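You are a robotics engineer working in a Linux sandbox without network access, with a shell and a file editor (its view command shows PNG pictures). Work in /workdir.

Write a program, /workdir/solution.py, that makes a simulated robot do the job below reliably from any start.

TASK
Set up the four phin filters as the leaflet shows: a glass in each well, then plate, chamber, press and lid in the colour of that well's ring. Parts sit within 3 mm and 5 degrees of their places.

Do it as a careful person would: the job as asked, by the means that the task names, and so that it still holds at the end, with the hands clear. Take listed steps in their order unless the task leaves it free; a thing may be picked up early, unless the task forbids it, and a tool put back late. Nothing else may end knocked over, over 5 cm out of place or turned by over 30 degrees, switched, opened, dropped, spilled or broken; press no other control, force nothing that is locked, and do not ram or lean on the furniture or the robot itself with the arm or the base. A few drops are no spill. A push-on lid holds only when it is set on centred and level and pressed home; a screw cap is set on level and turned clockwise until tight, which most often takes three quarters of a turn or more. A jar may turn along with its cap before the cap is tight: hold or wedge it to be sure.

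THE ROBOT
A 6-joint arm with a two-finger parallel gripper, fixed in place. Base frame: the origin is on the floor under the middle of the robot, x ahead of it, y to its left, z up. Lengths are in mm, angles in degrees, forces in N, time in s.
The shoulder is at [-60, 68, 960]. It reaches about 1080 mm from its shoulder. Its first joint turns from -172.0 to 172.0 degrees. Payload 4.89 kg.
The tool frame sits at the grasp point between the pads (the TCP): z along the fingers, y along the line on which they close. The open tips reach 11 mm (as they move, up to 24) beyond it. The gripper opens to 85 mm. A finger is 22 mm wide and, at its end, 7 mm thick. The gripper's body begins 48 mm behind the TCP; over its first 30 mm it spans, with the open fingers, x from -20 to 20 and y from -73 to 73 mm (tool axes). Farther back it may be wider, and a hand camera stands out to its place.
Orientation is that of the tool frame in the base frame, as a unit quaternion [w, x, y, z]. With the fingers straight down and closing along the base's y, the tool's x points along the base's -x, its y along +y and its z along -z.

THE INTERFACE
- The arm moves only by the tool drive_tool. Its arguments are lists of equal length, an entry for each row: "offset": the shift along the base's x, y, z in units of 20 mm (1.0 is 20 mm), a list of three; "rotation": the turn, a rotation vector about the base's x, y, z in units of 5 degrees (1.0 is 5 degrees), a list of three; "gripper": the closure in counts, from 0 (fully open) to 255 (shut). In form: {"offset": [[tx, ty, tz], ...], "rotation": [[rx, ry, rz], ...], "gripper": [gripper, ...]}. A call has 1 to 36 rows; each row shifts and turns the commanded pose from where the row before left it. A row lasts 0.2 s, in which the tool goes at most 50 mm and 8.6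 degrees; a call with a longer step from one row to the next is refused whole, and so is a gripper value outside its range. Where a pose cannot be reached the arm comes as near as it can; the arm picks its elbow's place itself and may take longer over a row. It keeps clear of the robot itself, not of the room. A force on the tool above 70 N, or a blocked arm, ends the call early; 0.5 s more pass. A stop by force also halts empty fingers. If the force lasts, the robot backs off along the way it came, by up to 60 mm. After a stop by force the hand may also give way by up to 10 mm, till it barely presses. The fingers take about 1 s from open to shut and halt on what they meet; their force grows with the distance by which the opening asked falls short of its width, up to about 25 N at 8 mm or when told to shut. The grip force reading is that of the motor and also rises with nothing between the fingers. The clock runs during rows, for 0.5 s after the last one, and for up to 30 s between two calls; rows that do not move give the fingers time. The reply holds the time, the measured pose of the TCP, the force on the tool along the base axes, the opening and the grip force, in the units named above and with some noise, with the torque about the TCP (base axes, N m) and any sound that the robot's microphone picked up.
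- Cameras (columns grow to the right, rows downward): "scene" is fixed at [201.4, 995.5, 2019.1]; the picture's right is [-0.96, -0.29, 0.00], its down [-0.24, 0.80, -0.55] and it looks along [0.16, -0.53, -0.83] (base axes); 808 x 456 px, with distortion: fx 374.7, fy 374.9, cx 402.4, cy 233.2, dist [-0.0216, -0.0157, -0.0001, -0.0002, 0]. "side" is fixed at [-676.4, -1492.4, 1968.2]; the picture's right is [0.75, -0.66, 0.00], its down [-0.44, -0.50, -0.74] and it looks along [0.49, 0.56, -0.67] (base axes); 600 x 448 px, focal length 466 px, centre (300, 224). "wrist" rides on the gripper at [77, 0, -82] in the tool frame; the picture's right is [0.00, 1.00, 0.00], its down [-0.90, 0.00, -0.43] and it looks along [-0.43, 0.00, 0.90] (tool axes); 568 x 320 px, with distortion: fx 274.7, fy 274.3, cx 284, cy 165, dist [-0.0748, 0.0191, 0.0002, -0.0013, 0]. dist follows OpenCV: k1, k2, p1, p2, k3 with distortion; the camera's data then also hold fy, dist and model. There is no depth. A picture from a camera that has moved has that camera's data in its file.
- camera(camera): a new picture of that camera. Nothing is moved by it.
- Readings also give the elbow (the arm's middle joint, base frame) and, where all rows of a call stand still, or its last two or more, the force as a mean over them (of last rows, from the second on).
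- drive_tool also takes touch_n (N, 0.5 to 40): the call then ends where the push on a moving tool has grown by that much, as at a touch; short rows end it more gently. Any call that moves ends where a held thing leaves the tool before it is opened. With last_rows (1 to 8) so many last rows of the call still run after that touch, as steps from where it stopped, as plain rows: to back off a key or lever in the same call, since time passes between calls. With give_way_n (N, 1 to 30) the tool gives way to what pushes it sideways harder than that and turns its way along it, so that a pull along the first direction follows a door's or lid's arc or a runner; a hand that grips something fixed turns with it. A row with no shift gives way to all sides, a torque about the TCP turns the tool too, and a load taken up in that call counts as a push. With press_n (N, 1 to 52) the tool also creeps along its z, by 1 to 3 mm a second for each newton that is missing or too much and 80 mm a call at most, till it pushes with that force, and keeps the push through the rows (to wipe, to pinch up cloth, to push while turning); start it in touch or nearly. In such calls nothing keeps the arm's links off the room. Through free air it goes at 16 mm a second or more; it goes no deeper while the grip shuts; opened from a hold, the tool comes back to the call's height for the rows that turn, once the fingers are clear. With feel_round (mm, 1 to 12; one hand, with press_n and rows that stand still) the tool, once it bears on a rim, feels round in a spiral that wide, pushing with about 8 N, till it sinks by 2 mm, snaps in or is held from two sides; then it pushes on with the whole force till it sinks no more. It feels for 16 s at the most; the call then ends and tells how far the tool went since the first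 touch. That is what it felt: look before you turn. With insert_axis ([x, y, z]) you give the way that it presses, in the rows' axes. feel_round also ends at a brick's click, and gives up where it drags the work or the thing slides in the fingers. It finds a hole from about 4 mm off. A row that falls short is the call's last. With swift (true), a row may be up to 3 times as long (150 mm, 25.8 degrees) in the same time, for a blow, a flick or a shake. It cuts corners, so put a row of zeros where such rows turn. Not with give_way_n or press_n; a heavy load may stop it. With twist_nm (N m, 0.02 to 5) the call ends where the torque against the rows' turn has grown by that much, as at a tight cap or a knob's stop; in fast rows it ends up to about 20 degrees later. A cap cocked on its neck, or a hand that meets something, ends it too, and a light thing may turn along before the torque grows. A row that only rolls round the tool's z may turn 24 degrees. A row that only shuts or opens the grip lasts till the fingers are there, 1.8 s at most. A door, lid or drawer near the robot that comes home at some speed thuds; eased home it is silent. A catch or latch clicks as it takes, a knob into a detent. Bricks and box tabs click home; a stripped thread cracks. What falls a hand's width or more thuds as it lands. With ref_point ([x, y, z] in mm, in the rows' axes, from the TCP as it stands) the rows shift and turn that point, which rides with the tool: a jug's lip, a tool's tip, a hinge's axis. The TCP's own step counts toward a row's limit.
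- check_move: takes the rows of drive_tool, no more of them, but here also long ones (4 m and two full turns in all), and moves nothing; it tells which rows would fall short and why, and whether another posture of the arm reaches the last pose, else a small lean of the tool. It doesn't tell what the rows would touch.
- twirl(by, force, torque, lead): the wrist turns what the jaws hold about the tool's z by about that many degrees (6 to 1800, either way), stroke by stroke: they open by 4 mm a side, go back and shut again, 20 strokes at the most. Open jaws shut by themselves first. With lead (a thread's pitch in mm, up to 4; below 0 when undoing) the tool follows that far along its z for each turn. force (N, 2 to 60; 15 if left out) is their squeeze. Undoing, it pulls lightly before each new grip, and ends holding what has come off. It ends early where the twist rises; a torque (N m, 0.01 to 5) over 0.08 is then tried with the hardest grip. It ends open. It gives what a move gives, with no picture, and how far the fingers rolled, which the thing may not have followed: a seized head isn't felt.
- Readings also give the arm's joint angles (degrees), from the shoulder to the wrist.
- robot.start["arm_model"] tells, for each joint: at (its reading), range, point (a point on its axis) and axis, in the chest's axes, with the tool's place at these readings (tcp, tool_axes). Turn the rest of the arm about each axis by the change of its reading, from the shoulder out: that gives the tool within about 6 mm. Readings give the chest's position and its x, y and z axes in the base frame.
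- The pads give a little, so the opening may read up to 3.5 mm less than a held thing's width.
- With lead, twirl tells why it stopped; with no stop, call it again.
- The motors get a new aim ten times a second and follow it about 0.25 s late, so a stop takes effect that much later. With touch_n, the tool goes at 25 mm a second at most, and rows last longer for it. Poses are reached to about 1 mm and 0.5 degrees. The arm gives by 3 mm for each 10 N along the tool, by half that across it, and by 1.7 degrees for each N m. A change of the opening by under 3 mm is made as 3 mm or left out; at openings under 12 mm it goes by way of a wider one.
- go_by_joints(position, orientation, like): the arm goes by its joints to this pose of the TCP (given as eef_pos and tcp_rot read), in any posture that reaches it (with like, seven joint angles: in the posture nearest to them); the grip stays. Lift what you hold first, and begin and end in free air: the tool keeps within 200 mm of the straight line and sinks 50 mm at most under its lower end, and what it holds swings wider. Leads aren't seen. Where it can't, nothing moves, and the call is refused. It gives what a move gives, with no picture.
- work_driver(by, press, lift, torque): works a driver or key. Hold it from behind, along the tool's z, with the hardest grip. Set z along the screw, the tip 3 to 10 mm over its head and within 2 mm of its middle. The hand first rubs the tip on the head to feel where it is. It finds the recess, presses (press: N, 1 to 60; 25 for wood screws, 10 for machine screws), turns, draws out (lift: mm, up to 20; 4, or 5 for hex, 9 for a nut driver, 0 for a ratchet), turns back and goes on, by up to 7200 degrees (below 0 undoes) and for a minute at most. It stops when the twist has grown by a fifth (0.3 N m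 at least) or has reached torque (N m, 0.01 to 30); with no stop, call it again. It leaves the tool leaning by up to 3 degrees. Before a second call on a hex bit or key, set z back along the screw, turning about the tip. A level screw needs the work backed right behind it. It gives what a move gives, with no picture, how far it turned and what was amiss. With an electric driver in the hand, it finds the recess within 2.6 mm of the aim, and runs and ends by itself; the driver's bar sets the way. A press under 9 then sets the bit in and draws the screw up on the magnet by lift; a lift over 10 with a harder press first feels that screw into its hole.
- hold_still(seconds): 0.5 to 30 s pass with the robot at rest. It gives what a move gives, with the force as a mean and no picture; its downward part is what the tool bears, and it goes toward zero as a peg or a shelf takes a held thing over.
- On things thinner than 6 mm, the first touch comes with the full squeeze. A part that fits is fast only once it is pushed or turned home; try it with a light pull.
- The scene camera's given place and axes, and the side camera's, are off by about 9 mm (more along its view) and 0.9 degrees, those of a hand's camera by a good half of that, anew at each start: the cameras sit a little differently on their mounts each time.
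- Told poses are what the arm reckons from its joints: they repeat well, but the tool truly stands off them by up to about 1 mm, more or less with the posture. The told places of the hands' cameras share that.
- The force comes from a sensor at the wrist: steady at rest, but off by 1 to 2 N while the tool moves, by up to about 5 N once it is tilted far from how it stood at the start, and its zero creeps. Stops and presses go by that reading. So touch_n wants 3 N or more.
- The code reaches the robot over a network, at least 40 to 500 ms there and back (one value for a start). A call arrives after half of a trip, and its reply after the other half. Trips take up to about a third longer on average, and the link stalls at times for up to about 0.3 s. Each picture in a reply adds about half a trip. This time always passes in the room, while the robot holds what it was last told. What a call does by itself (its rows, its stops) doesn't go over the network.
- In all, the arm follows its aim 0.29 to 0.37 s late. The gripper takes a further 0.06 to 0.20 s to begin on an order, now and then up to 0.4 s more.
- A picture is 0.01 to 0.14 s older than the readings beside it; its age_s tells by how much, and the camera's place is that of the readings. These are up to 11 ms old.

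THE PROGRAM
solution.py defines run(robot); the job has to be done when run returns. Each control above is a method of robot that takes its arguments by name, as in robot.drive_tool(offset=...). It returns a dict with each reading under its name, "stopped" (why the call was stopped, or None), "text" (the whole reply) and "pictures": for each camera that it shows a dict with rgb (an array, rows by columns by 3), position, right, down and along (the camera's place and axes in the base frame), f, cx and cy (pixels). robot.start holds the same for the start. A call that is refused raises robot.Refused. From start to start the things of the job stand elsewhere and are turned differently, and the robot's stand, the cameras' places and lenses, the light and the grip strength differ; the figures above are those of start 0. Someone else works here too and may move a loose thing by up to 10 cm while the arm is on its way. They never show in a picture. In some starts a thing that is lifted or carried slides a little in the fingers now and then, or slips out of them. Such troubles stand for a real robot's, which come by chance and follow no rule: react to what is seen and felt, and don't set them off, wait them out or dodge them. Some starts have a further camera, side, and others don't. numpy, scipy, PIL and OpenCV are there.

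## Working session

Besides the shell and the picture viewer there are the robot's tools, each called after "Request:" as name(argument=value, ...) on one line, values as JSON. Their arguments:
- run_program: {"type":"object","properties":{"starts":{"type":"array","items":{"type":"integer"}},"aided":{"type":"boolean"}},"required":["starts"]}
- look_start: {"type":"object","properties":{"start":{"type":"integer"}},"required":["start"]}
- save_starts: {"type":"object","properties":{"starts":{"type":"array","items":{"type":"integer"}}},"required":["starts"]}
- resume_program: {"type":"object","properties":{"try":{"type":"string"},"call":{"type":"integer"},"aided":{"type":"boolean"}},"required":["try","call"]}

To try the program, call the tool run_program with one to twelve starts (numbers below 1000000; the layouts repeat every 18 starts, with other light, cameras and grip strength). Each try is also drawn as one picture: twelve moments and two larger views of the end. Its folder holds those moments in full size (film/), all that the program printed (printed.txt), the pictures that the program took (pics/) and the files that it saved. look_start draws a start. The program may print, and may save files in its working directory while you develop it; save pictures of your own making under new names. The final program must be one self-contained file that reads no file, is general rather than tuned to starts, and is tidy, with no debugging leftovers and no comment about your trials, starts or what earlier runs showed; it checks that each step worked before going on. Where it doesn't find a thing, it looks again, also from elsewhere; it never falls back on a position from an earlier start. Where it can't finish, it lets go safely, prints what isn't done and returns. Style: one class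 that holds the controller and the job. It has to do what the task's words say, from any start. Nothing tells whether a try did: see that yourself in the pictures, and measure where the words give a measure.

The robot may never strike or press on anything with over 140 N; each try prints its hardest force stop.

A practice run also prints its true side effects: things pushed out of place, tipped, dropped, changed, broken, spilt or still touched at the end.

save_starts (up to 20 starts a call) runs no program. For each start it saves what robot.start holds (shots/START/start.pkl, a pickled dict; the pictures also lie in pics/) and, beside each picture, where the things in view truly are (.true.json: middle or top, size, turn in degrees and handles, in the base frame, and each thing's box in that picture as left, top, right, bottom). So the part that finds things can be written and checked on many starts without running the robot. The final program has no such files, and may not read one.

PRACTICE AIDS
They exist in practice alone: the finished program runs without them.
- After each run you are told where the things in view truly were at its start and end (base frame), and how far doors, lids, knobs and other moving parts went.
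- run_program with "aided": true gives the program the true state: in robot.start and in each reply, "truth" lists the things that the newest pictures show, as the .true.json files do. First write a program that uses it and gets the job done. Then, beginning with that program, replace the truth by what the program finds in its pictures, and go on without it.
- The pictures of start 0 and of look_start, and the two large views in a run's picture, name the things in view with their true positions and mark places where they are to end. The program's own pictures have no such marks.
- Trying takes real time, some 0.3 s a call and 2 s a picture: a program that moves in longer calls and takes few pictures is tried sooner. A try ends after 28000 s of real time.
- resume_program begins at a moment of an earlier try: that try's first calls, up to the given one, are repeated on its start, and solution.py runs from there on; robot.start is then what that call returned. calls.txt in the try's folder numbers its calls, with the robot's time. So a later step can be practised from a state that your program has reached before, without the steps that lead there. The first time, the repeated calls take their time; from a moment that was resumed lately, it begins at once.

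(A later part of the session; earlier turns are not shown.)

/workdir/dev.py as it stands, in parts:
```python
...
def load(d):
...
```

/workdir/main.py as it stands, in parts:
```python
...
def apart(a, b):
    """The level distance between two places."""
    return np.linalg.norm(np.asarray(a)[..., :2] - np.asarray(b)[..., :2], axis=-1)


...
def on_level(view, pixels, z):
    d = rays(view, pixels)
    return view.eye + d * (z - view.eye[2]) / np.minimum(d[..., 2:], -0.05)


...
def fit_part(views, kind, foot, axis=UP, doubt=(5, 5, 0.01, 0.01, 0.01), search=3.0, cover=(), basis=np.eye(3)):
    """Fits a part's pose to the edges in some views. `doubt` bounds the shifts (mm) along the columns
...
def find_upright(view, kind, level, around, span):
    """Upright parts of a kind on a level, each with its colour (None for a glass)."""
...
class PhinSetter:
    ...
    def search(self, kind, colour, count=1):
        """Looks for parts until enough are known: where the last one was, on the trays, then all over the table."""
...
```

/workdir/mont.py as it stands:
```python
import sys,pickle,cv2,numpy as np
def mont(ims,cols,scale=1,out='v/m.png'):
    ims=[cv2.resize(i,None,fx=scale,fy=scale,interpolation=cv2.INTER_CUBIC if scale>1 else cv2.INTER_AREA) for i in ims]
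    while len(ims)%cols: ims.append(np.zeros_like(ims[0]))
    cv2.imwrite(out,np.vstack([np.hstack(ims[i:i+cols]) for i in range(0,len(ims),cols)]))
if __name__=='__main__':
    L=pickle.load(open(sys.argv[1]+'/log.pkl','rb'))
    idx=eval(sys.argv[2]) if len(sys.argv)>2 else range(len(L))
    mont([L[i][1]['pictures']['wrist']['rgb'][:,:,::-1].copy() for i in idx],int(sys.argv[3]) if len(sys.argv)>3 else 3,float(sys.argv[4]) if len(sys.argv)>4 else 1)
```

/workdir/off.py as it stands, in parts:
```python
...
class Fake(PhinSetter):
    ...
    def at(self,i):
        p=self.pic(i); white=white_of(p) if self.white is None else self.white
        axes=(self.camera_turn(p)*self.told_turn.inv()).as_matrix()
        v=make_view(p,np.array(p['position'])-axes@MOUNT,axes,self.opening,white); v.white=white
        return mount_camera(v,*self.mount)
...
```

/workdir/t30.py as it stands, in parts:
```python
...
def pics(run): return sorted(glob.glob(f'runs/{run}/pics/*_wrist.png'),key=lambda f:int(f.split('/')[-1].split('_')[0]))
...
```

```bash
cd /workdir && for s in 300 301 302 303 304 305 306 307 308 309 310 311; do d=runs/023_start$s; echo "$s pics $(ls $d/pics/*.png | wc -l) printed: $(cat $d/printed.txt | head -3)"; done; cat t27.py; cat t30.py; head -20 runs/023_start304/calls.txt; ls runs/023_start304 runs/023_start304/film
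```

```text
300 pics 129 printed: 
301 pics 125 printed: 
302 pics 128 printed: 
303 pics 135 printed: 
304 pics 143 printed: 
305 pics 124 printed: 
306 pics 129 printed: 
307 pics 122 printed: 
308 pics 127 printed: 
309 pics 125 printed: 
310 pics 129 printed: 
311 pics 123 printed: 
import glob,cv2,sys,json,numpy as np
from mont import mont
def pics(s): return sorted(glob.glob(f'runs/018_start{s}/pics/*_wrist.png'))
if __name__=='__main__':
    ims=[]
    for s in range(200,212):
        im=cv2.imread(pics(s)[-2]); cv2.putText(im,str(s),(5,20),0,.7,(255,255,255),2); ims.append(im)
    mont(ims,3,.9)
import glob,cv2,sys,json,numpy as np
from mont import mont
def pics(run): return sorted(glob.glob(f'runs/{run}/pics/*_wrist.png'),key=lambda f:int(f.split('/')[-1].split('_')[0]))
if __name__=='__main__':
    P=pics(sys.argv[1]); ims=[]
    for i in eval(sys.argv[2]):
        im=cv2.imread(P[i]); s=float(sys.argv[4]); cv2.putText(im,str(i),(5,int(16/s)),0,.55/s,(255,255,255),int(1.5/s)); ims.append(im)
    print(len(P)); mont(ims,int(sys.argv[3]),float(sys.argv[4]))
1 1.3 s drive_tool
2 4.6 s drive_tool
3 4.9 s camera
4 10.5 s drive_tool
5 10.8 s camera
6 15.3 s drive_tool
7 15.7 s camera
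8 20.1 s drive_tool
9 20.5 s camera
10 28.6 s drive_tool
11 28.9 s camera
12 33.6 s drive_tool
13 33.9 s camera
14 39.6 s drive_tool
15 40.0 s camera
16 44.2 s drive_tool
17 44.6 s camera
18 47.9 s drive_tool
19 48.3 s camera
20 54.2 s drive_tool
runs/023_start304:
calls.txt
film
film.png
pics
printed.txt
solution.py

runs/023_start304/film:
00_0s.png
01_48s.png
02_85s.png
03_145s.png
04_207s.png
05_295s.png
06_419s.png
07_582s.png
08_764s.png
09_946s.png
10_1113s.png
11_1273s.png
```

View /workdir/runs/023_start304/film.png

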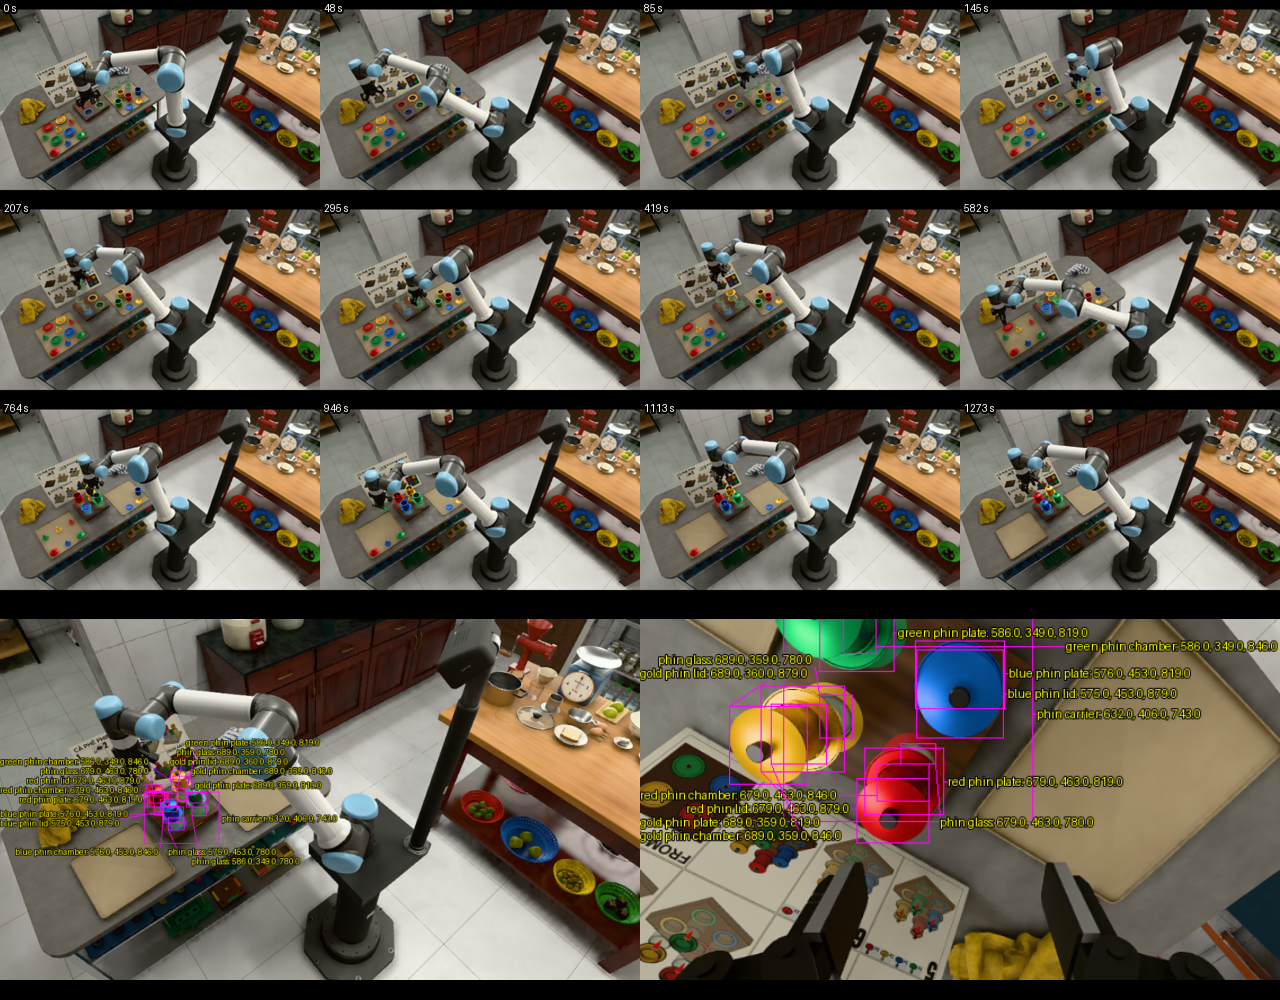

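```bash
cd /workdir && python3 t30.py 023_start304 "range(0,80)" 8 .34 && cp v/m.png v/a304.png && python3 t30.py 023_start304 "range(80,142)" 8 .34 && cp v/m.png v/b304.png; ls runs/023_start304/pics | head; ls runs/023_start304/pics/*_wrist.png | wc -l
```

```text
141
000_scene.json
000_scene.png
000_side.json
000_side.png
000_wrist.json
000_wrist.png
003_wrist.json
003_wrist.png
006_wrist.json
006_wrist.png
141Traceback (most recent call last):
  File "/workdir/t30.py", line 7, in <module>
    im=cv2.imread(P[i]); s=float(sys.argv[4]); cv2.putText(im,str(i),(5,int(16/s)),0,.55/s,(255,255,255),int(1.5/s)); ims.append(im)
                  ~^^^
IndexError: list index out of range
```

```bash
cd /workdir && python3 t30.py 023_start304 "range(80,141)" 8 .34 && cp v/m.png v/b304.png
```

```text
141
```

View /workdir/v/a304.png

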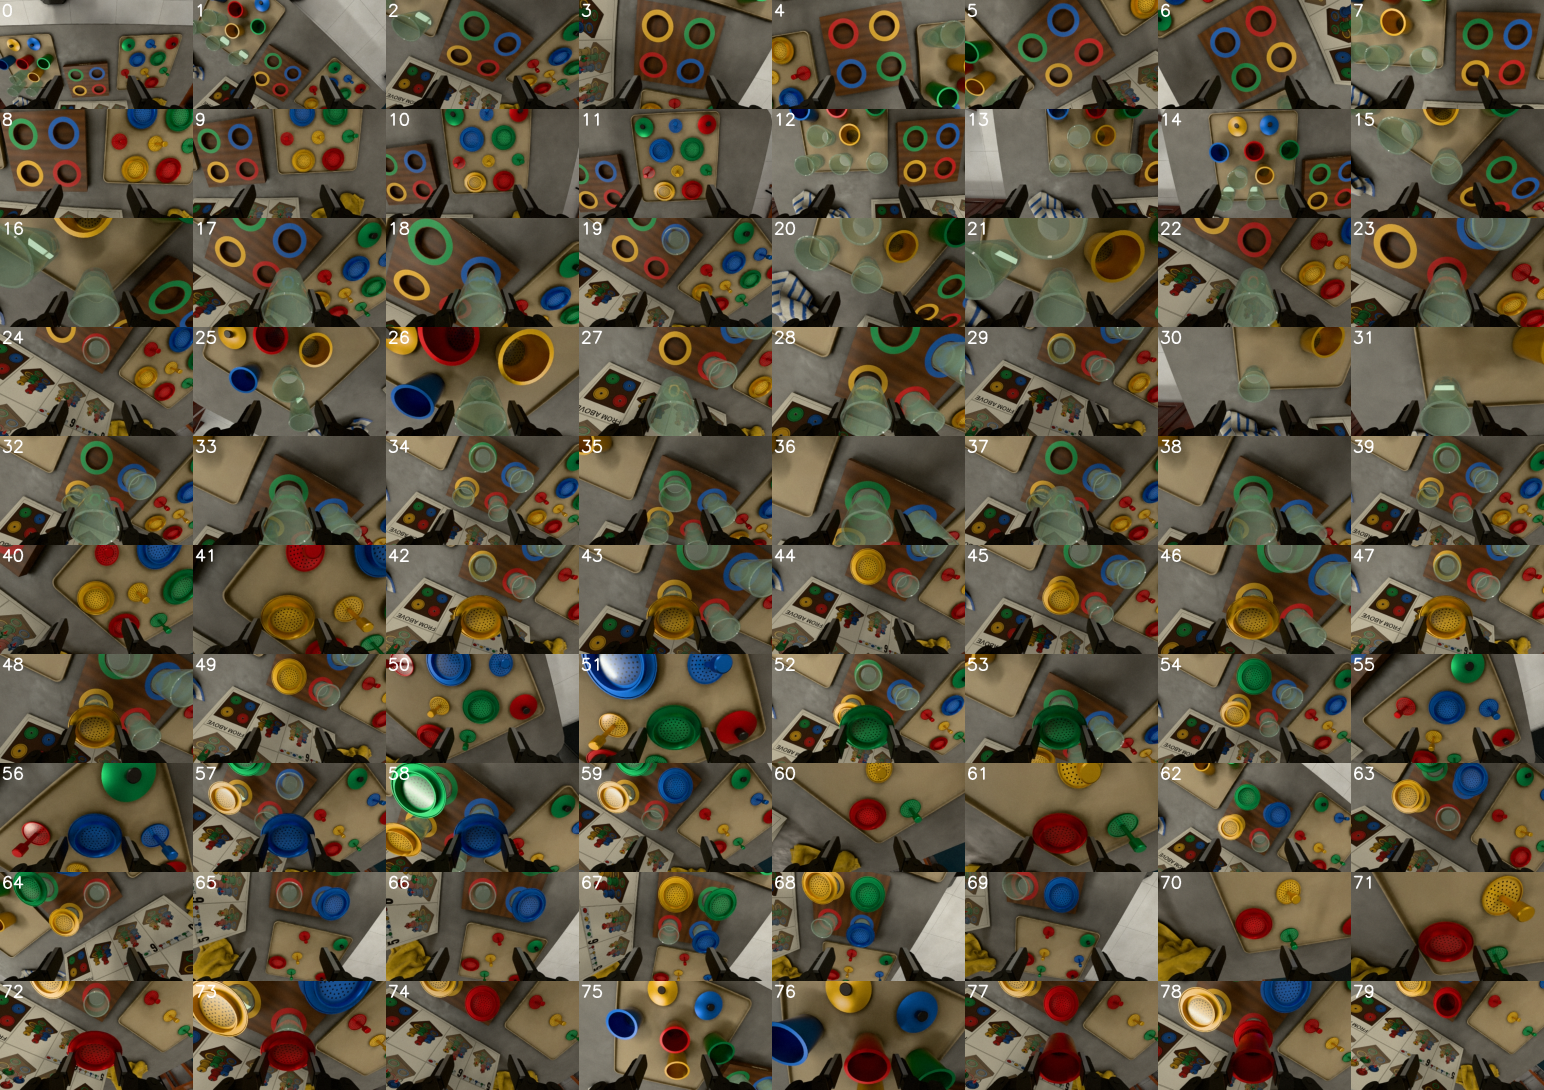

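View /workdir/v/b304.png

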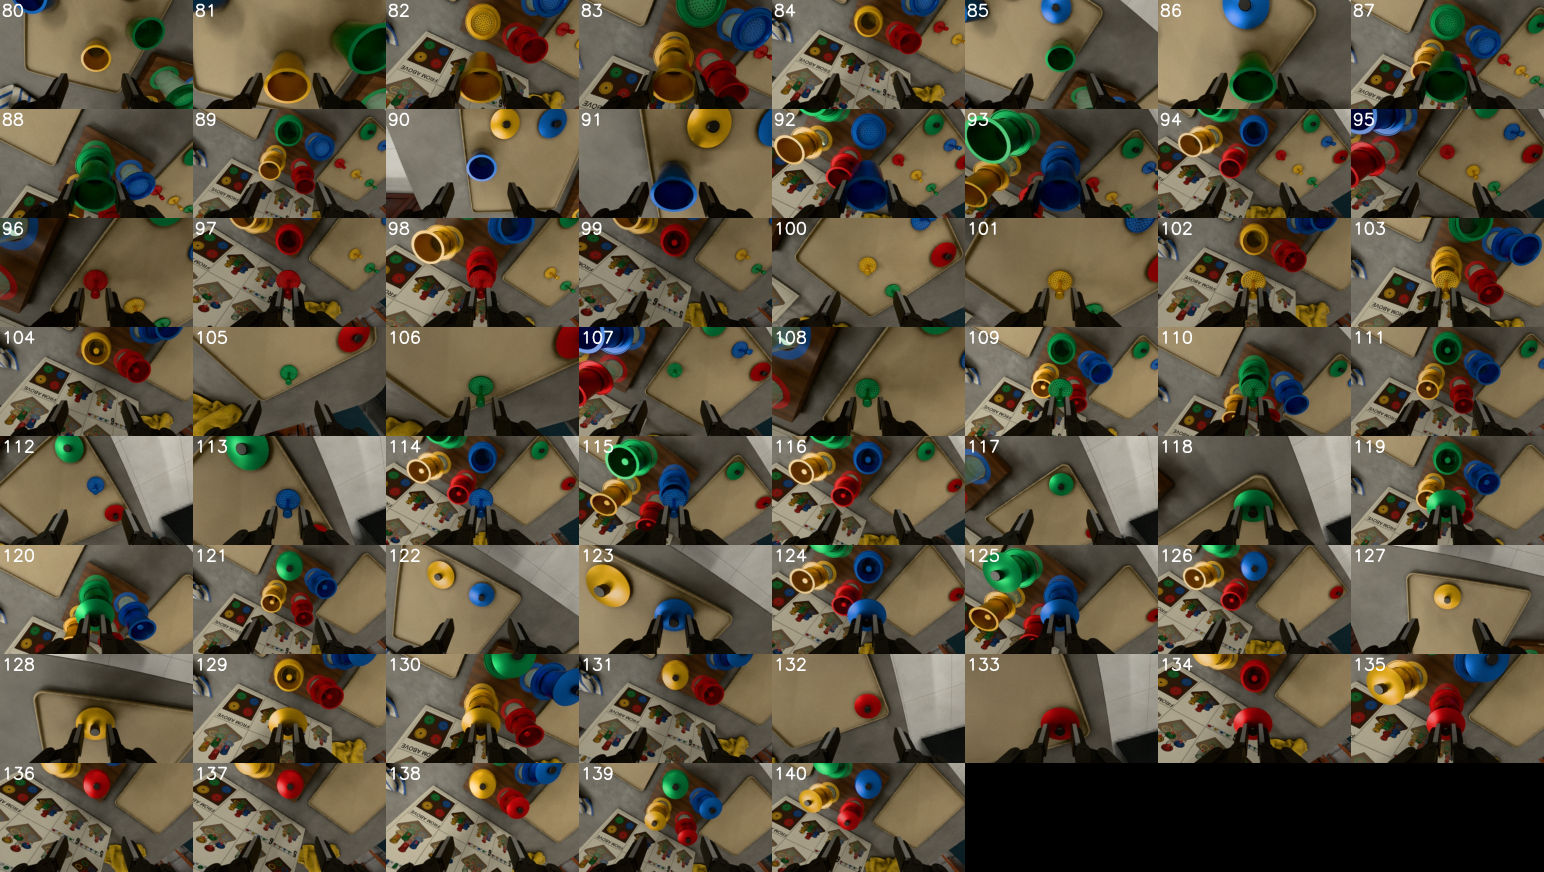

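```bash
cd /workdir && python3 - <<'E'
from t30 import pics
import json
P=pics('023_start304')
for i in (50,51,52,60,61,62,70,71,72):
    j=json.load(open(P[i].replace('.png','.json')))
    print(i,P[i].split('/')[-1],[round(x) for x in j['position']], {k:v for k,v in j.items() if k in('time_s','age_s')})
E
awk '$1>=228 && $1<=262' runs/023_start304/calls.txt; python3 t30.py 023_start304 "[60,61,65,69,70,71]" 3 .9; cp v/m.png v/c304.png; python3 t30.py 023_start303 "range(12,133)" 10 .27; cp v/m.png v/a303.png
```

```text
50 224_wrist.png [462, 677, 914] {'age_s': 0.127}
51 229_wrist.png [464, 675, 843] {'age_s': 0.135}
52 234_wrist.png [568, 338, 1019] {'age_s': 0.124}
60 272_wrist.png [582, 671, 900] {'age_s': 0.137}
61 277_wrist.png [590, 680, 832] {'age_s': 0.121}
62 281_wrist.png [606, 388, 1092] {'age_s': 0.133}
70 299_wrist.png [630, 648, 901] {'age_s': 0.112}
71 305_wrist.png [632, 660, 833] {'age_s': 0.136}
72 309_wrist.png [633, 429, 1020] {'age_s': 0.126}
228 518.6 s drive_tool
229 522.6 s drive_tool
230 523.0 s camera
231 525.4 s drive_tool
232 527.3 s drive_tool
233 528.7 s drive_tool
234 532.8 s drive_tool
235 533.1 s camera
236 536.8 s drive_tool
237 538.2 s drive_tool
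238 542.7 s drive_tool
239 543.1 s camera
240 547.8 s drive_tool
241 548.1 s camera
242 552.7 s drive_tool
243 553.0 s camera
244 559.3 s drive_tool
245 559.7 s camera
246 562.0 s drive_tool
247 562.3 s camera
248 565.6 s drive_tool
249 566.0 s camera
250 569.2 s drive_tool
251 569.6 s camera
252 572.9 s drive_tool
253 573.2 s camera
254 575.2 s drive_tool
255 579.2 s drive_tool
256 579.6 s camera
257 582.2 s drive_tool
258 584.0 s drive_tool
259 585.5 s drive_tool
260 589.5 s drive_tool
261 589.9 s camera
262 592.6 s drive_tool
141
133
```

View /workdir/v/c304.png

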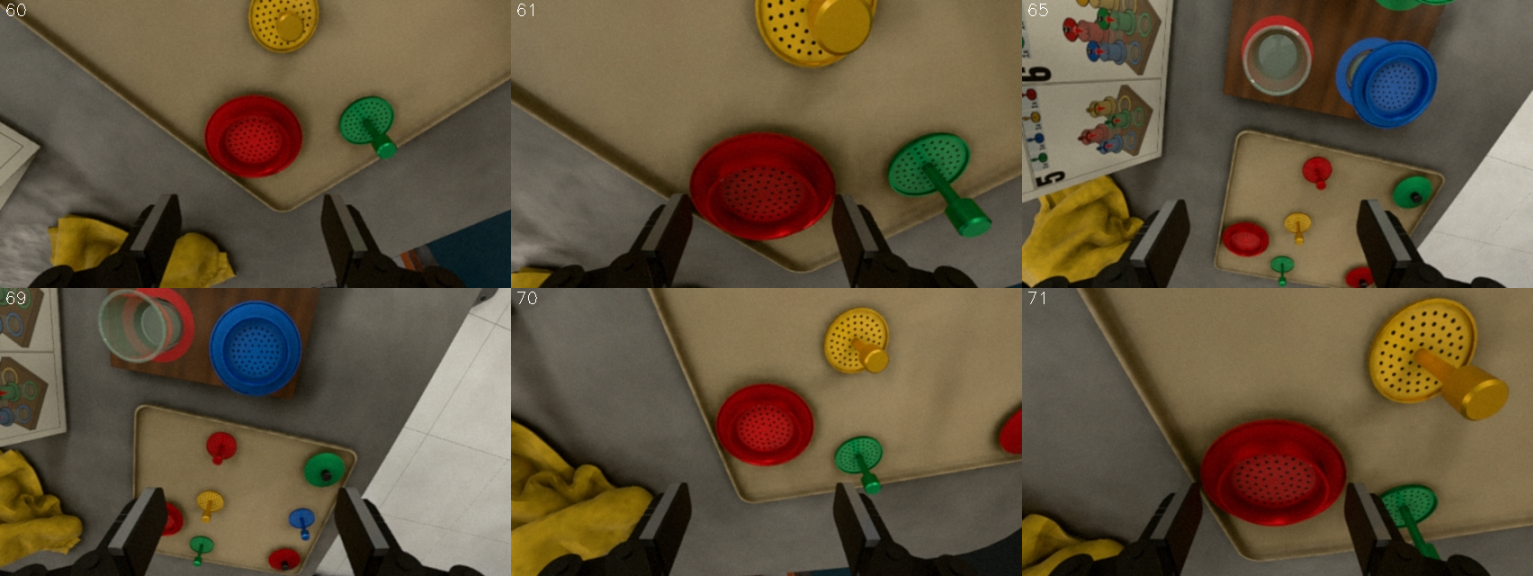

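View /workdir/v/a303.png

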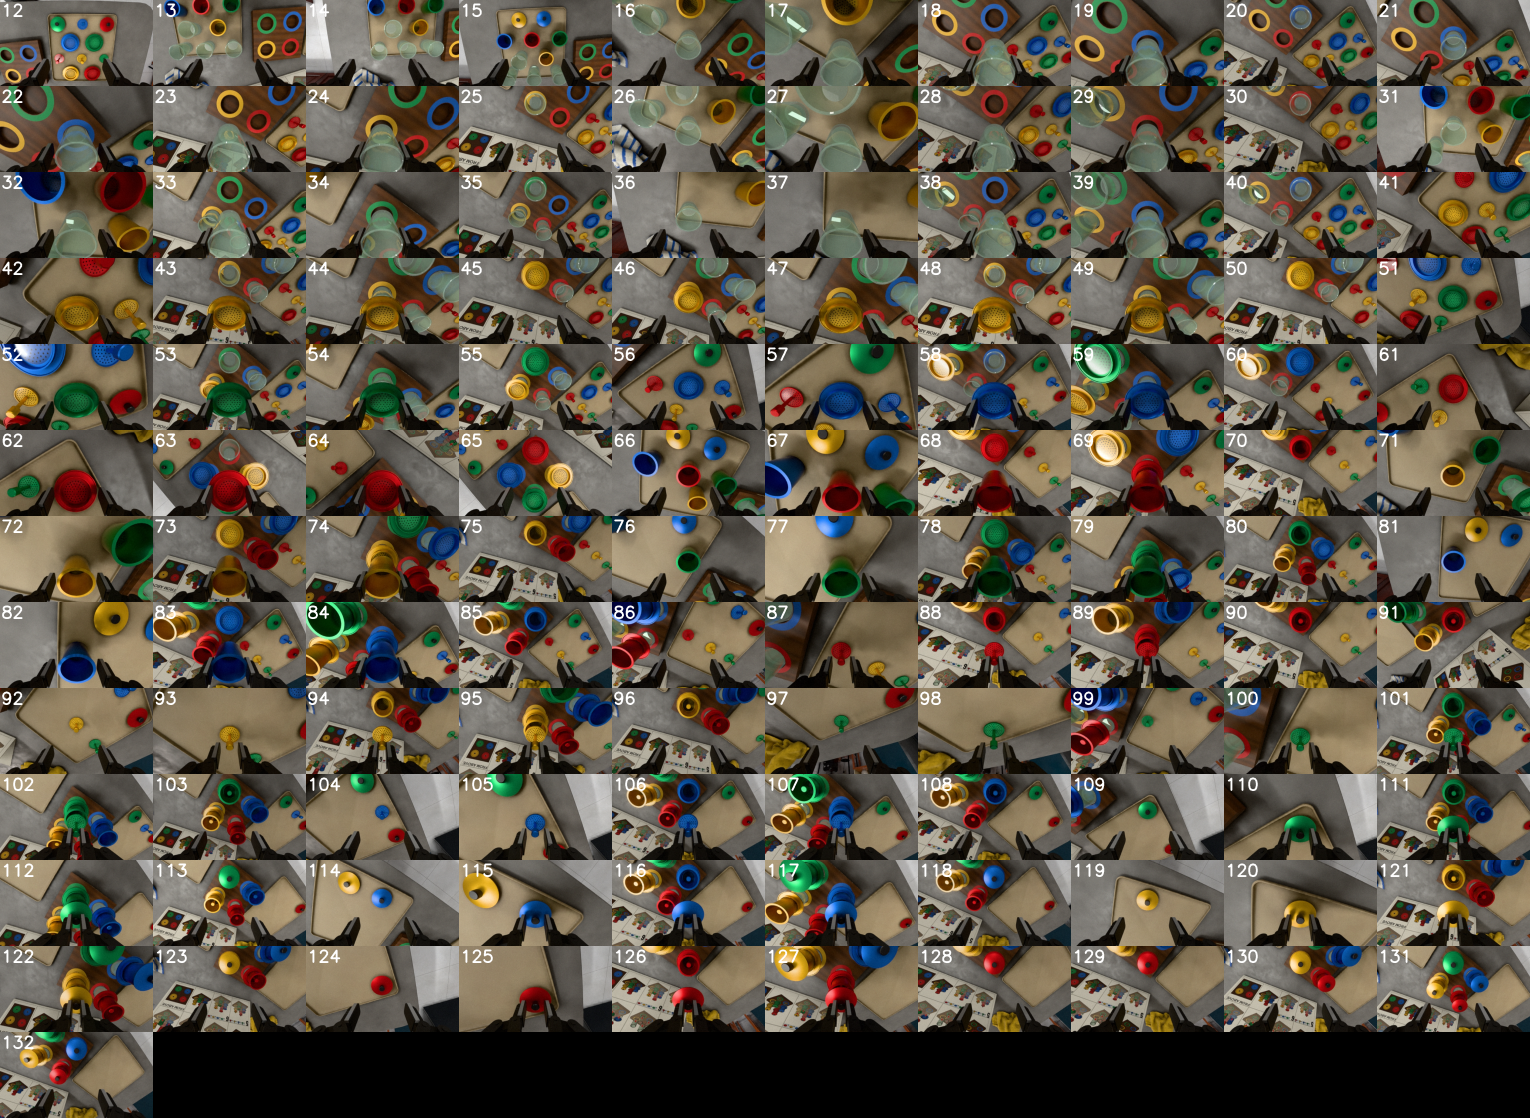

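```bash
cd /workdir && python3 - <<'E'
L=[l.split() for l in open('runs/023_start304/calls.txt')]
cams=[i for i,l in enumerate(L) if l[3]=='camera']
for k in (51,56,61,71):
    i=cams[k-1]
    print(k,[(l[0],l[1],l[3][0]) for l in L[i-1:i+9]])
E
python3 - <<'E'
import glob,cv2
from t30 import pics
from mont import mont
ims=[]
for s in range(300,312):
    P=pics(f'023_start{s}')
    im=cv2.imread(P[-2]); cv2.putText(im,str(s),(5,20),0,.7,(255,255,255),2); ims.append(im)
mont(ims,3,.9)
E
```

```text
51 [('190', '437.1', 'd'), ('191', '437.5', 'c'), ('192', '440.2', 'd'), ('193', '442.9', 'd'), ('194', '448.6', 'd'), ('195', '448.9', 'c'), ('196', '453.0', 'd'), ('197', '455.2', 'd'), ('198', '455.6', 'c'), ('199', '458.8', 'd')]
56 [('212', '487.4', 'd'), ('213', '487.8', 'c'), ('214', '490.6', 'd'), ('215', '493.2', 'd'), ('216', '497.3', 'd'), ('217', '497.7', 'c'), ('218', '500.8', 'd'), ('219', '503.1', 'd'), ('220', '503.4', 'c'), ('221', '505.5', 'd')]
61 [('234', '532.8', 'd'), ('235', '533.1', 'c'), ('236', '536.8', 'd'), ('237', '538.2', 'd'), ('238', '542.7', 'd'), ('239', '543.1', 'c'), ('240', '547.8', 'd'), ('241', '548.1', 'c'), ('242', '552.7', 'd'), ('243', '553.0', 'c')]
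71 [('260', '589.5', 'd'), ('261', '589.9', 'c'), ('262', '592.6', 'd'), ('263', '595.3', 'd'), ('264', '600.0', 'd'), ('265', '600.4', 'c'), ('266', '604.5', 'd'), ('267', '606.8', 'd'), ('268', '607.1', 'c'), ('269', '610.1', 'd')]
```

View /workdir/v/m.png

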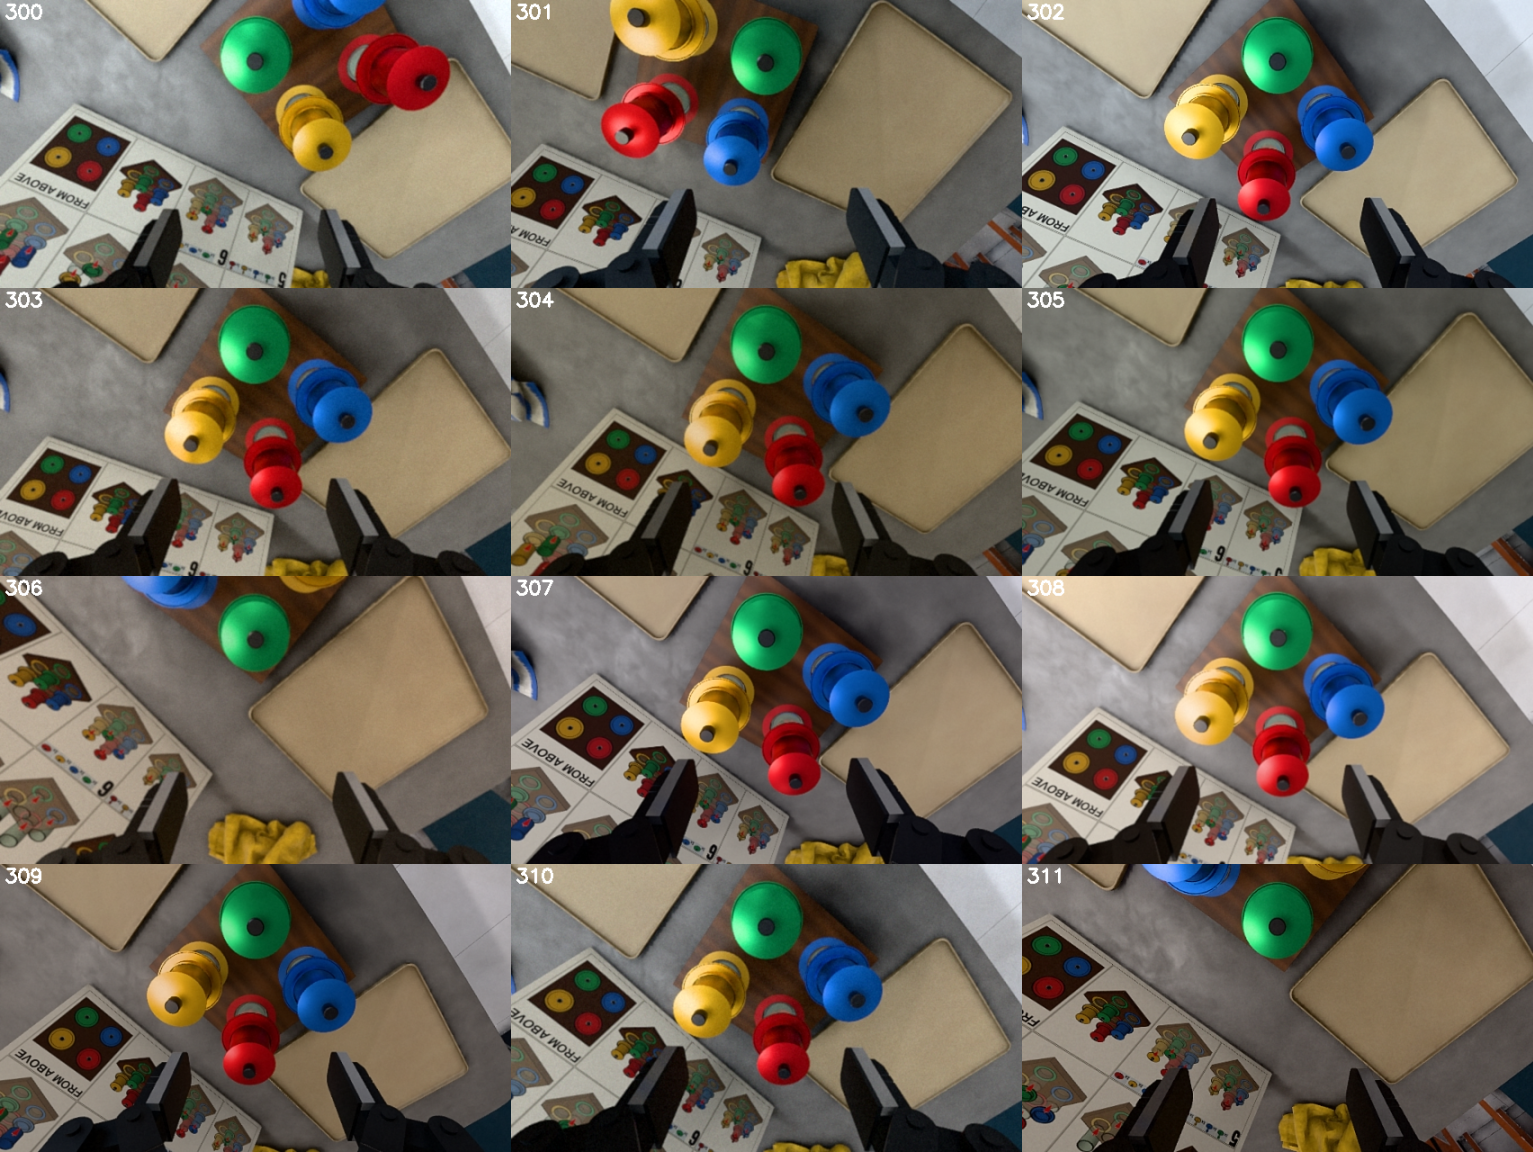

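```bash
cd /workdir && cat off.py | head -60; cat runs/023_start304/pics/277_wrist.json; sed -n 1,60p debug.py
```

```text
from dv import *
import json
from t30 import pics
class Fake(PhinSetter):
    def __init__(self,run):
        self.P=pics(run); self.i=0
        p=self.pic(0); self.told_turn=DOWN.inv()*self.camera_turn(p); self.mount=(MOUNT,self.told_turn.as_matrix()); self.white=None
        self.loose=[]; self.held=None; self.grasps=[]; self.vacated=[]; self.tries=Counter(); self.layers=dict.fromkeys(COLOURS,0); self.opening=85
        while True:
            v=self.look(); r=self.rings_anywhere(v)
            if len(r)==4: break
        self.wells,self.white=r,v.white; self.leaflet=self.middle+(LEAFLET_GAP,0,-TABLE_DEPTH); self.calibrate()
    def pic(self,i):
        p=json.load(open(self.P[i][:-3]+'json')); p['rgb']=cv2.imread(self.P[i])[...,::-1]; return p
    def move(self,*a): pass
    def at(self,i):
        p=self.pic(i); white=white_of(p) if self.white is None else self.white
        axes=(self.camera_turn(p)*self.told_turn.inv()).as_matrix()
        v=make_view(p,np.array(p['position'])-axes@MOUNT,axes,self.opening,white); v.white=white
        return mount_camera(v,*self.mount)
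    def look(self): self.i+=1; return self.at(self.i)
{"position": [589.8, 679.9, 832.4], "right": [-0.7661, 0.6428, 0.0005], "down": [0.5255, 0.6258, 0.5763], "along": [0.3701, 0.4418, -0.8173], "f": 274.7, "cx": 284.0, "cy": 165.0, "fy": 274.3, "dist": [-0.0748, 0.0191, 0.0002, -0.0013, 0], "model": "radial", "age_s": 0.121}

# ---------------------------------------------------------------- development hooks
import pickle, time, traceback
np.set_printoptions(suppress=True, precision=1, linewidth=200)
_LOG, _PICS, _FITS = [], [], []
P = PhinSetter
def _say(self, *a, loud=False):
    _LOG.append('%6.1f p%d ' % (self.state['time_s'], len(_PICS) - 1) + ' '.join(str(x) for x in a))
    if loud: print(_LOG[-1][:170])
def _truth(self, a):
    T = [np.array(t['centre']) - middle_of(a) for t in self.state.get('truth') or [] if a.kind in t['name']]
    T = [t for t in T if np.linalg.norm(t) < 25]
    return 'true %s' % T[0] if T else ''
def _name(p): return '%s-%s(%.0f,%.0f%s)%.2f' % ((p.colour or '')[:2], p.kind[:2], *p.foot[:2], ',%.0f,t%.0f' % (p.foot[2], lean(p.axis)) if getattr(p, 'stray', 1) else '', getattr(p, 'trust', getattr(p, 'score', 0)))
def _hook(f):
    name = f.__name__[1:]; old = getattr(P, name)
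    setattr(P, name, lambda self, *a, **k: f(self, lambda *b: old(self, *(b or a), **k), *a))
_fit = fit_part
def fit_part(*a, **k):
    _FITS.append(_fit(*a, **k)); del _FITS[:-40]; return _FITS[-1]
_strays = find_strays
def find_strays(*a):
    r = _strays(*a); _LOG.append('   strays ' + ' '.join(_name(p) for p in r[:5])); return r
@_hook
def _look(self, go):
    v = go()
    _PICS.append(dict(jpg=cv2.imencode('.png', np.clip(v.rgb * v.white, 0, 255).round().astype(np.uint8))[1], white=v.white, tcp=v.tcp, axes=v.axes, opening=v.opening, focal=v.focal, centre=v.centre, dist=v.dist, mount=self.mount, wells={c: w.copy() for c, w in self.wells.items()}, layers=dict(self.layers), held=self.held and dict(vars(self.held)), t=self.state['time_s'], truth=self.state.get('truth')))
    return v
@_hook
def _read(self, go, r):
    go(); s = r.get('stopped')
    if s and 'as much as was asked' not in s or 'out of reach' in r.get('text', ''):
        _say(self, 'STOP', (s or 'reach')[:60], self.pose, 'w', self.opening, 'F', r['force'], loud=True)
    for l in r.get('text', '').split('\n'):
        if 'heard' in l: _say(self, 'SOUND', l, loud=True)
@_hook
def _scan(self, go, v):
    t = time.process_time(); go()
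    _say(self, 'scan %.1fs' % (time.process_time() - t), len(self.loose), ' '.join(_name(p) for p in self.loose if p.view is v))
@_hook
def _calibrate(self, go):
    go(); _say(self, 'cal', self.mount[0], self.wells)
@_hook
def _see_layer(self, go, v, colour, layer):
    r = go(); a = _FITS[-1]
    _say(self, 'layer', colour, a.kind, 'ok' if r else 'NO', 'd', middle_of(a) - HEIGHT[a.kind] / 2 * UP - self.seat_of(colour, a.kind), 'lean %.1f sc %.2f sh %.2f' % (lean(a.axis), a.score, a.share), _truth(self, a)); return r
@_hook
def _see_held(self, go, v):
    h = self.held; f, ax = h.foot, h.axis; del _FITS[:]
    try: go()
    finally: _say(self, 'held', h.colour, h.kind, h.foot, 'tilt', np.degrees(h.axis[:2]), 'sc %.2f %.2f %.2f' % (_FITS[0].score, _FITS[1].score, max(x.score for x in _FITS)), 'w', self.opening, 'moved %.1f %.1f' % (np.linalg.norm(h.foot - f), np.degrees(np.linalg.norm(h.axis - ax))), _truth(self, Record(kind=h.kind, foot=v.tcp + v.axes @ h.foot, axis=v.axes @ h.axis)))
@_hook
def _pick(self, go, part, grasp):
    try: go()
    finally: a = _FITS[-1]; _say(self, 'at', _name(part), grasp[3:] - (azimuth(grasp), 0, 0), 'd', a.foot - part.foot, 'sc %.2f' % a.score, 'w', self.opening, 'gap %.0f' % clearance(grasp, min(self.grip_width(part) + 17, 85), self.obstacles(part)))
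@_hook
def _lower(self, go, goal):
    r = go(); _say(self, 'lower miss %.1f' % r, 'side', (self.pose - goal)[:2], 'at', goal, 'w', self.opening); return r
@_hook
```

```bash
cd /workdir && cat > t38.py <<'E'
from off import *
np.set_printoptions(suppress=True,precision=2)
F=Fake('023_start304'); print(F.tray,F.wells)
for i0,i1 in ((60,61),(70,71),(50,51),(55,56),(40,41)):
    F.opening=73; v=F.at(i0)
    ps=find_upright(v,'plate',F.tray,on_level(v,v.centre-(0,20),F.tray),200)
    v2=F.at(i1)
    p=min(ps,key=lambda p:apart(p.foot,v2.tcp))
    s=fit_part([v2],'plate',p.foot,p.axis,(4,4,.2,.01,.01),search=5)
    s2=fit_part([v2],'plate',p.foot,p.axis,(4,4,2,.01,.01),search=5)
    s3=fit_part([v2],'plate',p.foot,p.axis,(4,4,2,2,2),search=5)
    print(i0,p.colour,p.foot,'%.2f'%p.score,'->',s.foot,'%.2f'%s.score,s2.foot,'%.2f'%s2.score,s3.foot,s3.axis,'%.2f'%s3.score, v2.tcp)
E
python3 t38.py; grep -h " at .*-pl(" runs/020_*/log.txt runs/022_*/log.txt | sed 's/.* at //' | awk '{for(i=1;i<=NF;i++) if($i=="sc") print substr($1,1,5), $(i+1)}' | sort -k2 -n | head -20
```

```text
733.9634819177268 {'red': array([678.17, 463.59, 755.96]), 'gold': array([688.35, 359.84, 755.96]), 'green': array([584.56, 349.72, 755.96]), 'blue': array([574.44, 453.46, 755.96])}
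60 red [647.47 748.77 733.17] 0.63 -> [647.8  749.19 733.59] 0.55 [647.33 748.61 734.19] 0.57 [647.69 748.94 733.77] [-0.02 -0.01  1.  ] 0.59 [647.36 748.7  765.14]
70 red [647.43 748.72 733.43] 0.68 -> [648.04 748.15 733.8 ] 0.66 [648.01 747.8  734.16] 0.67 [648.07 748.   733.99] [-0.   -0.01  1.  ] 0.67 [648.03 748.43 765.8 ]
50 green [501.71 741.78 732.77] 0.83 -> [501.8  741.94 733.5 ] 0.69 [501.44 741.31 734.27] 0.74 [501.52 741.46 734.09] [-0. -0.  1.] 0.74 [502.01 742.18 761.54]
55 blue [506.25 641.35 733.54] 0.84 -> [506.71 641.05 733.95] 0.73 [506.62 640.91 734.21] 0.73 [506.65 640.99 734.14] [ 0. -0.  1.] 0.74 [506.72 641.45 764.36]
40 gold [652.24 648.54 734.13] 0.77 -> [652.33 648.45 734.37] 0.70 [652.24 648.36 734.57] 0.71 [652.32 648.36 734.54] [-0.01  0.01  1.  ] 0.71 [652.84 649.2  764.62]
gr-pl 0.07
gr-pl 0.13
gr-pl 0.53
re-pl 0.55
go-pl 0.58
re-pl 0.58
gr-pl 0.59
go-pl 0.60
gr-pl 0.60
re-pl 0.60
re-pl 0.60
bl-pl 0.61
go-pl 0.61
go-pl 0.61
gr-pl 0.61
re-pl 0.62
gr-pl 0.63
gr-pl 0.64
gr-pl 0.64
re-pl 0.64
```

```bash
cd /workdir; for f in runs/01[2-9]_*/log.txt runs/02*/log.txt; do grep -H " at [a-z]*-[a-z][a-z](" $f; done 2>/dev/null | python3 -c "
import sys,re
rows=[]
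for l in sys.stdin:
    m=re.search(r'runs/(\S+)/log.txt:\s*(\S+) (p\d+) at (\S+) .* d \[(.*?)\] sc (\S+) w (\S+)',l)
    if m: rows.append((float(m[6]),m[1],m[3],m[4],m[5],m[7]))
rows.sort()
print(len(rows))
for r in rows[:45]: print(*r)
"
```

```text
1493
0.07 020_start2301 p56 re-ch(514,185)0.99 -1.  5. -0. 68.4
0.07 020_start5304 p52 gr-pl(565,748)0.89  3.8 -4.1  0.  73.3
0.09 014_start28 p59 bl-pl(455,645)0.86 -1.9 -3.5 -0.  72.8
0.09 020_start8307 p87 bl-pr(437,763)0.80 -4.3  4.1  0.  30.0
0.13 015_start40 p99 go-pr(581,701)0.86 -2.9 -0.1  0.  30.4
0.13 020_start6305 p50 gr-pl(530,698)0.89 -1.1  0.5 -0.  72.8
0.15 012_start6 p51 gr-pl(517,752)0.81  1.1 -4.9 -0.  72.8
0.36 015_start40 p157 bl-ch(541,420,868,t151)0.85 -1.4  5.2 -1.8 49.6
0.38 015_start40 p159 bl-ch(519,229)0.60 0.2 0.2 0.4 68.4
0.43 015_start40 p422 bl-ch(519,230)0.61  0.   0.3 -0.1 68.8
0.44 015_start40 p611 bl-ch(519,230)0.61  0.4 -0.4 -0.1 68.8
0.47 015_start40 p602 bl-ch(520,229)0.61 -0.5 -0.1  0.2 68.8
0.47 015_start40 p652 bl-ch(520,229)0.61 -0.2 -0.1  0.1 68.8
0.49 015_start40 p661 bl-ch(520,229)0.61 -0.2  0.3  0.2 68.8
0.52 015_start49 p78 gr-pl(613,692)0.77  0.7  2.  -0.3 55.3
0.53 017_start111 p51 re-pl(630,786)0.66  0.1 -0.1  0.3 55.6
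0.53 020_start1300 p42 gr-pl(513,757)0.84  0.8  2.3 -0.3 55.7
0.55 020_start1300 p52 re-pl(659,746)0.70 -0.1 -0.1  0.4 55.7
0.57 014_start23 p554 bl-li(452,139)0.96 0.1 0.3 0.1 13.9
0.57 014_start34 p56 re-pl(648,748)0.76 0.8 0.3 0.6 54.4
0.57 015_start40 p69 re-pl(658,746)0.70 -0.2 -0.4  0.2 55.5
0.58 012_start10 p46 gr-pl(449,745)0.87 0.3 0.8 0.5 56.1
0.58 012_start15 p35 go-pl(664,699)0.75 -0.   0.2  0.4 55.1
0.58 015_start36 p137 re-pr(516,618,756,t1)0.82 0.2 0.1 1.1 12.9
0.58 020_start7306 p51 re-pl(649,749)0.74  0.1 -0.2  0.6 54.3
0.58 022_start50 p35 go-pl(660,698)0.73 -0.4  0.   0.2 55.5
0.59 012_start6 p46 re-pl(663,752)0.70 -0.4 -0.2  0.3 55.2
0.59 020_start11310 p50 gr-pl(517,750)0.87 0.5 0.7 0.3 55.3
0.6 013_start15 p35 go-pl(664,699)0.74 -0.2  0.1  0.4 55.1
0.6 013_start16 p56 re-pl(649,748)0.76 -0.1 -0.2  0.1 0.0
0.6 013_start16 p70 re-pl(647,749)0.90 0.  0.4 0.3 54.8
0.6 013_start3 p52 re-pl(630,786)0.69 0.1 0.1 0.4 55.6
0.6 014_start23 p62 re-pl(675,680)0.74 0.3 0.3 0.2 56.0
0.6 017_start106 p50 re-pl(648,749)0.76  0.1 -0.3  0.6 54.2
0.6 017_start109 p50 re-pl(614,751)0.76 -0.  -0.3  0.6 55.0
0.6 020_start8307 p51 gr-pl(517,805)0.77 -0.1 -0.3  0.8 55.7
0.6 022_start52 p71 re-pl(648,749)0.77 -0.1 -0.3  0.2 54.0
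0.6 022_start53 p35 go-pl(710,649)0.75  0.2 -0.1  0.4 54.9
0.6 022_start53 p64 re-pl(700,658)0.84 0.5 0.6 0.5 54.0
0.61 012_start10 p56 re-pl(595,754)0.72 -0.2 -0.3  0.3 54.3
0.61 012_start9 p225 go-pr(504,705)0.90 -0.1 -0.   0.  12.5
0.61 015_start37 p77 re-pl(613,751)0.73  0.  -0.1  0.8 55.2
0.61 015_start40 p626 gr-li(426,616)0.95 0.  0.6 0.3 14.0
0.61 015_start43 p187 bl-pr(511,531,768,t148)0.80 -0.6 -0.7 -0.4 41.6
0.61 017_start100 p47 gr-pl(449,745)0.86 0.2 0.6 0.5 55.9
```

```bash
cd /workdir && python3 - <<'E'
import glob,re,collections,numpy as np
H=collections.defaultdict(list); L=collections.defaultdict(list)
for f in sorted(glob.glob('runs/01[79]_*/log.txt')+glob.glob('runs/02*/log.txt')):
    for l in open(f):
        m=re.search(r'(p\d+) held (\S+) (\S+) .* sc (\S+) (\S+) (\S+) w',l)
        if m: H[m[3]].append((float(m[6]),m[2],f.split('/')[1],m[1]))
        m=re.search(r'(p\d+) layer (\S+) (\S+) (ok|NO) d \[(.*?)\] lean (\S+) sc (\S+)',l)
        if m: L[m[3]].append((float(m[7]),m[4],m[2],f.split('/')[1],m[1]))
for k,v in H.items():
    v.sort(); print('held',k,len(v),v[:6])
for k,v in L.items():
    ok=sorted(x for x in v if x[1]=='ok'); no=sorted((x for x in v if x[1]=='NO'),reverse=True)
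    print('layer',k,len(ok),[x[0] for x in ok[:8]],'| NO',len(no),[(x[0],x[3][4:],x[4]) for x in no[:6]])
E
```

```text
held glass 260 [(0.62, 'None', '022_start53', 'p21'), (0.63, 'None', '017_start111', 'p32'), (0.64, 'None', '017_start103', 'p28'), (0.65, 'None', '017_start105', 'p27'), (0.65, 'None', '022_start50', 'p26'), (0.66, 'None', '020_start10309', 'p32')]
held plate 253 [(0.55, 'green', '017_start111', 'p43'), (0.55, 'green', '022_start50', 'p58'), (0.57, 'green', '022_start53', 'p41'), (0.57, 'red', '017_start111', 'p53'), (0.57, 'red', '022_start53', 'p66'), (0.58, 'green', '017_start111', 'p42')]
held chamber 246 [(0.69, 'red', '022_start50', 'p72'), (0.72, 'red', '017_start111', 'p57'), (0.73, 'red', '020_start8307', 'p72'), (0.74, 'red', '017_start110', 'p56'), (0.75, 'blue', '020_start8307', 'p67'), (0.75, 'red', '017_start105', 'p57')]
held press 246 [(0.61, 'red', '017_start111', 'p79'), (0.62, 'red', '017_start105', 'p78'), (0.63, 'green', '017_start111', 'p91'), (0.63, 'red', '022_start50', 'p155'), (0.63, 'red', '022_start52', 'p112'), (0.64, 'blue', '022_start50', 'p168')]
held lid 264 [(0.69, 'red', '020_start10309', 'p110'), (0.7, 'blue', '017_start102', 'p152'), (0.71, 'green', '017_start105', 'p101'), (0.71, 'green', '017_start106', 'p99'), (0.71, 'green', '022_start52', 'p147'), (0.72, 'gold', '022_start53', 'p152')]
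layer ring 130 [0.93, 0.94, 0.95, 0.95, 0.95, 0.95, 0.96, 0.96] | NO 0 []
layer glass 276 [0.81, 0.82, 0.82, 0.83, 0.84, 0.84, 0.84, 0.85] | NO 15 [(0.51, 'start55', 'p24'), (0.51, 'start55', 'p23'), (0.51, 'start55', 'p22'), (0.51, 'start5304', 'p19'), (0.51, 'start5304', 'p18'), (0.51, 'start54', 'p47')]
layer plate 286 [0.61, 0.64, 0.64, 0.64, 0.65, 0.65, 0.66, 0.67] | NO 21 [(0.43, 'start50', 'p42'), (0.42, 'start6305', 'p52'), (0.42, 'start5304', 'p54'), (0.42, 'start52', 'p47'), (0.41, 'start53', 'p52'), (0.38, 'start51', 'p69')]
layer chamber 403 [0.76, 0.77, 0.78, 0.79, 0.79, 0.79, 0.8, 0.8] | NO 37 [(0.75, 'start53', 'p111'), (0.75, 'start8307', 'p95'), (0.74, 'start50', 'p90'), (0.74, 'start50', 'p142'), (0.73, 'start50', 'p129'), (0.72, 'start50', 'p103')]
layer press 139 [0.5, 0.5, 0.51, 0.51, 0.51, 0.52, 0.52, 0.52] | NO 21 [(0.49, 'start8307', 'p79'), (0.48, 'start105', 'p79'), (0.48, 'start54', 'p132'), (0.47, 'start111', 'p97'), (0.46, 'start50', 'p156'), (0.46, 'start51', 'p123')]
layer lid 267 [0.78, 0.79, 0.8, 0.8, 0.8, 0.8, 0.81, 0.81] | NO 12 [(0.7, 'start55', 'p138'), (0.66, 'start55', 'p140'), (0.58, 'start55', 'p139'), (0.57, 'start55', 'p116'), (0.57, 'start55', 'p115'), (0.56, 'start50', 'p184')]
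```

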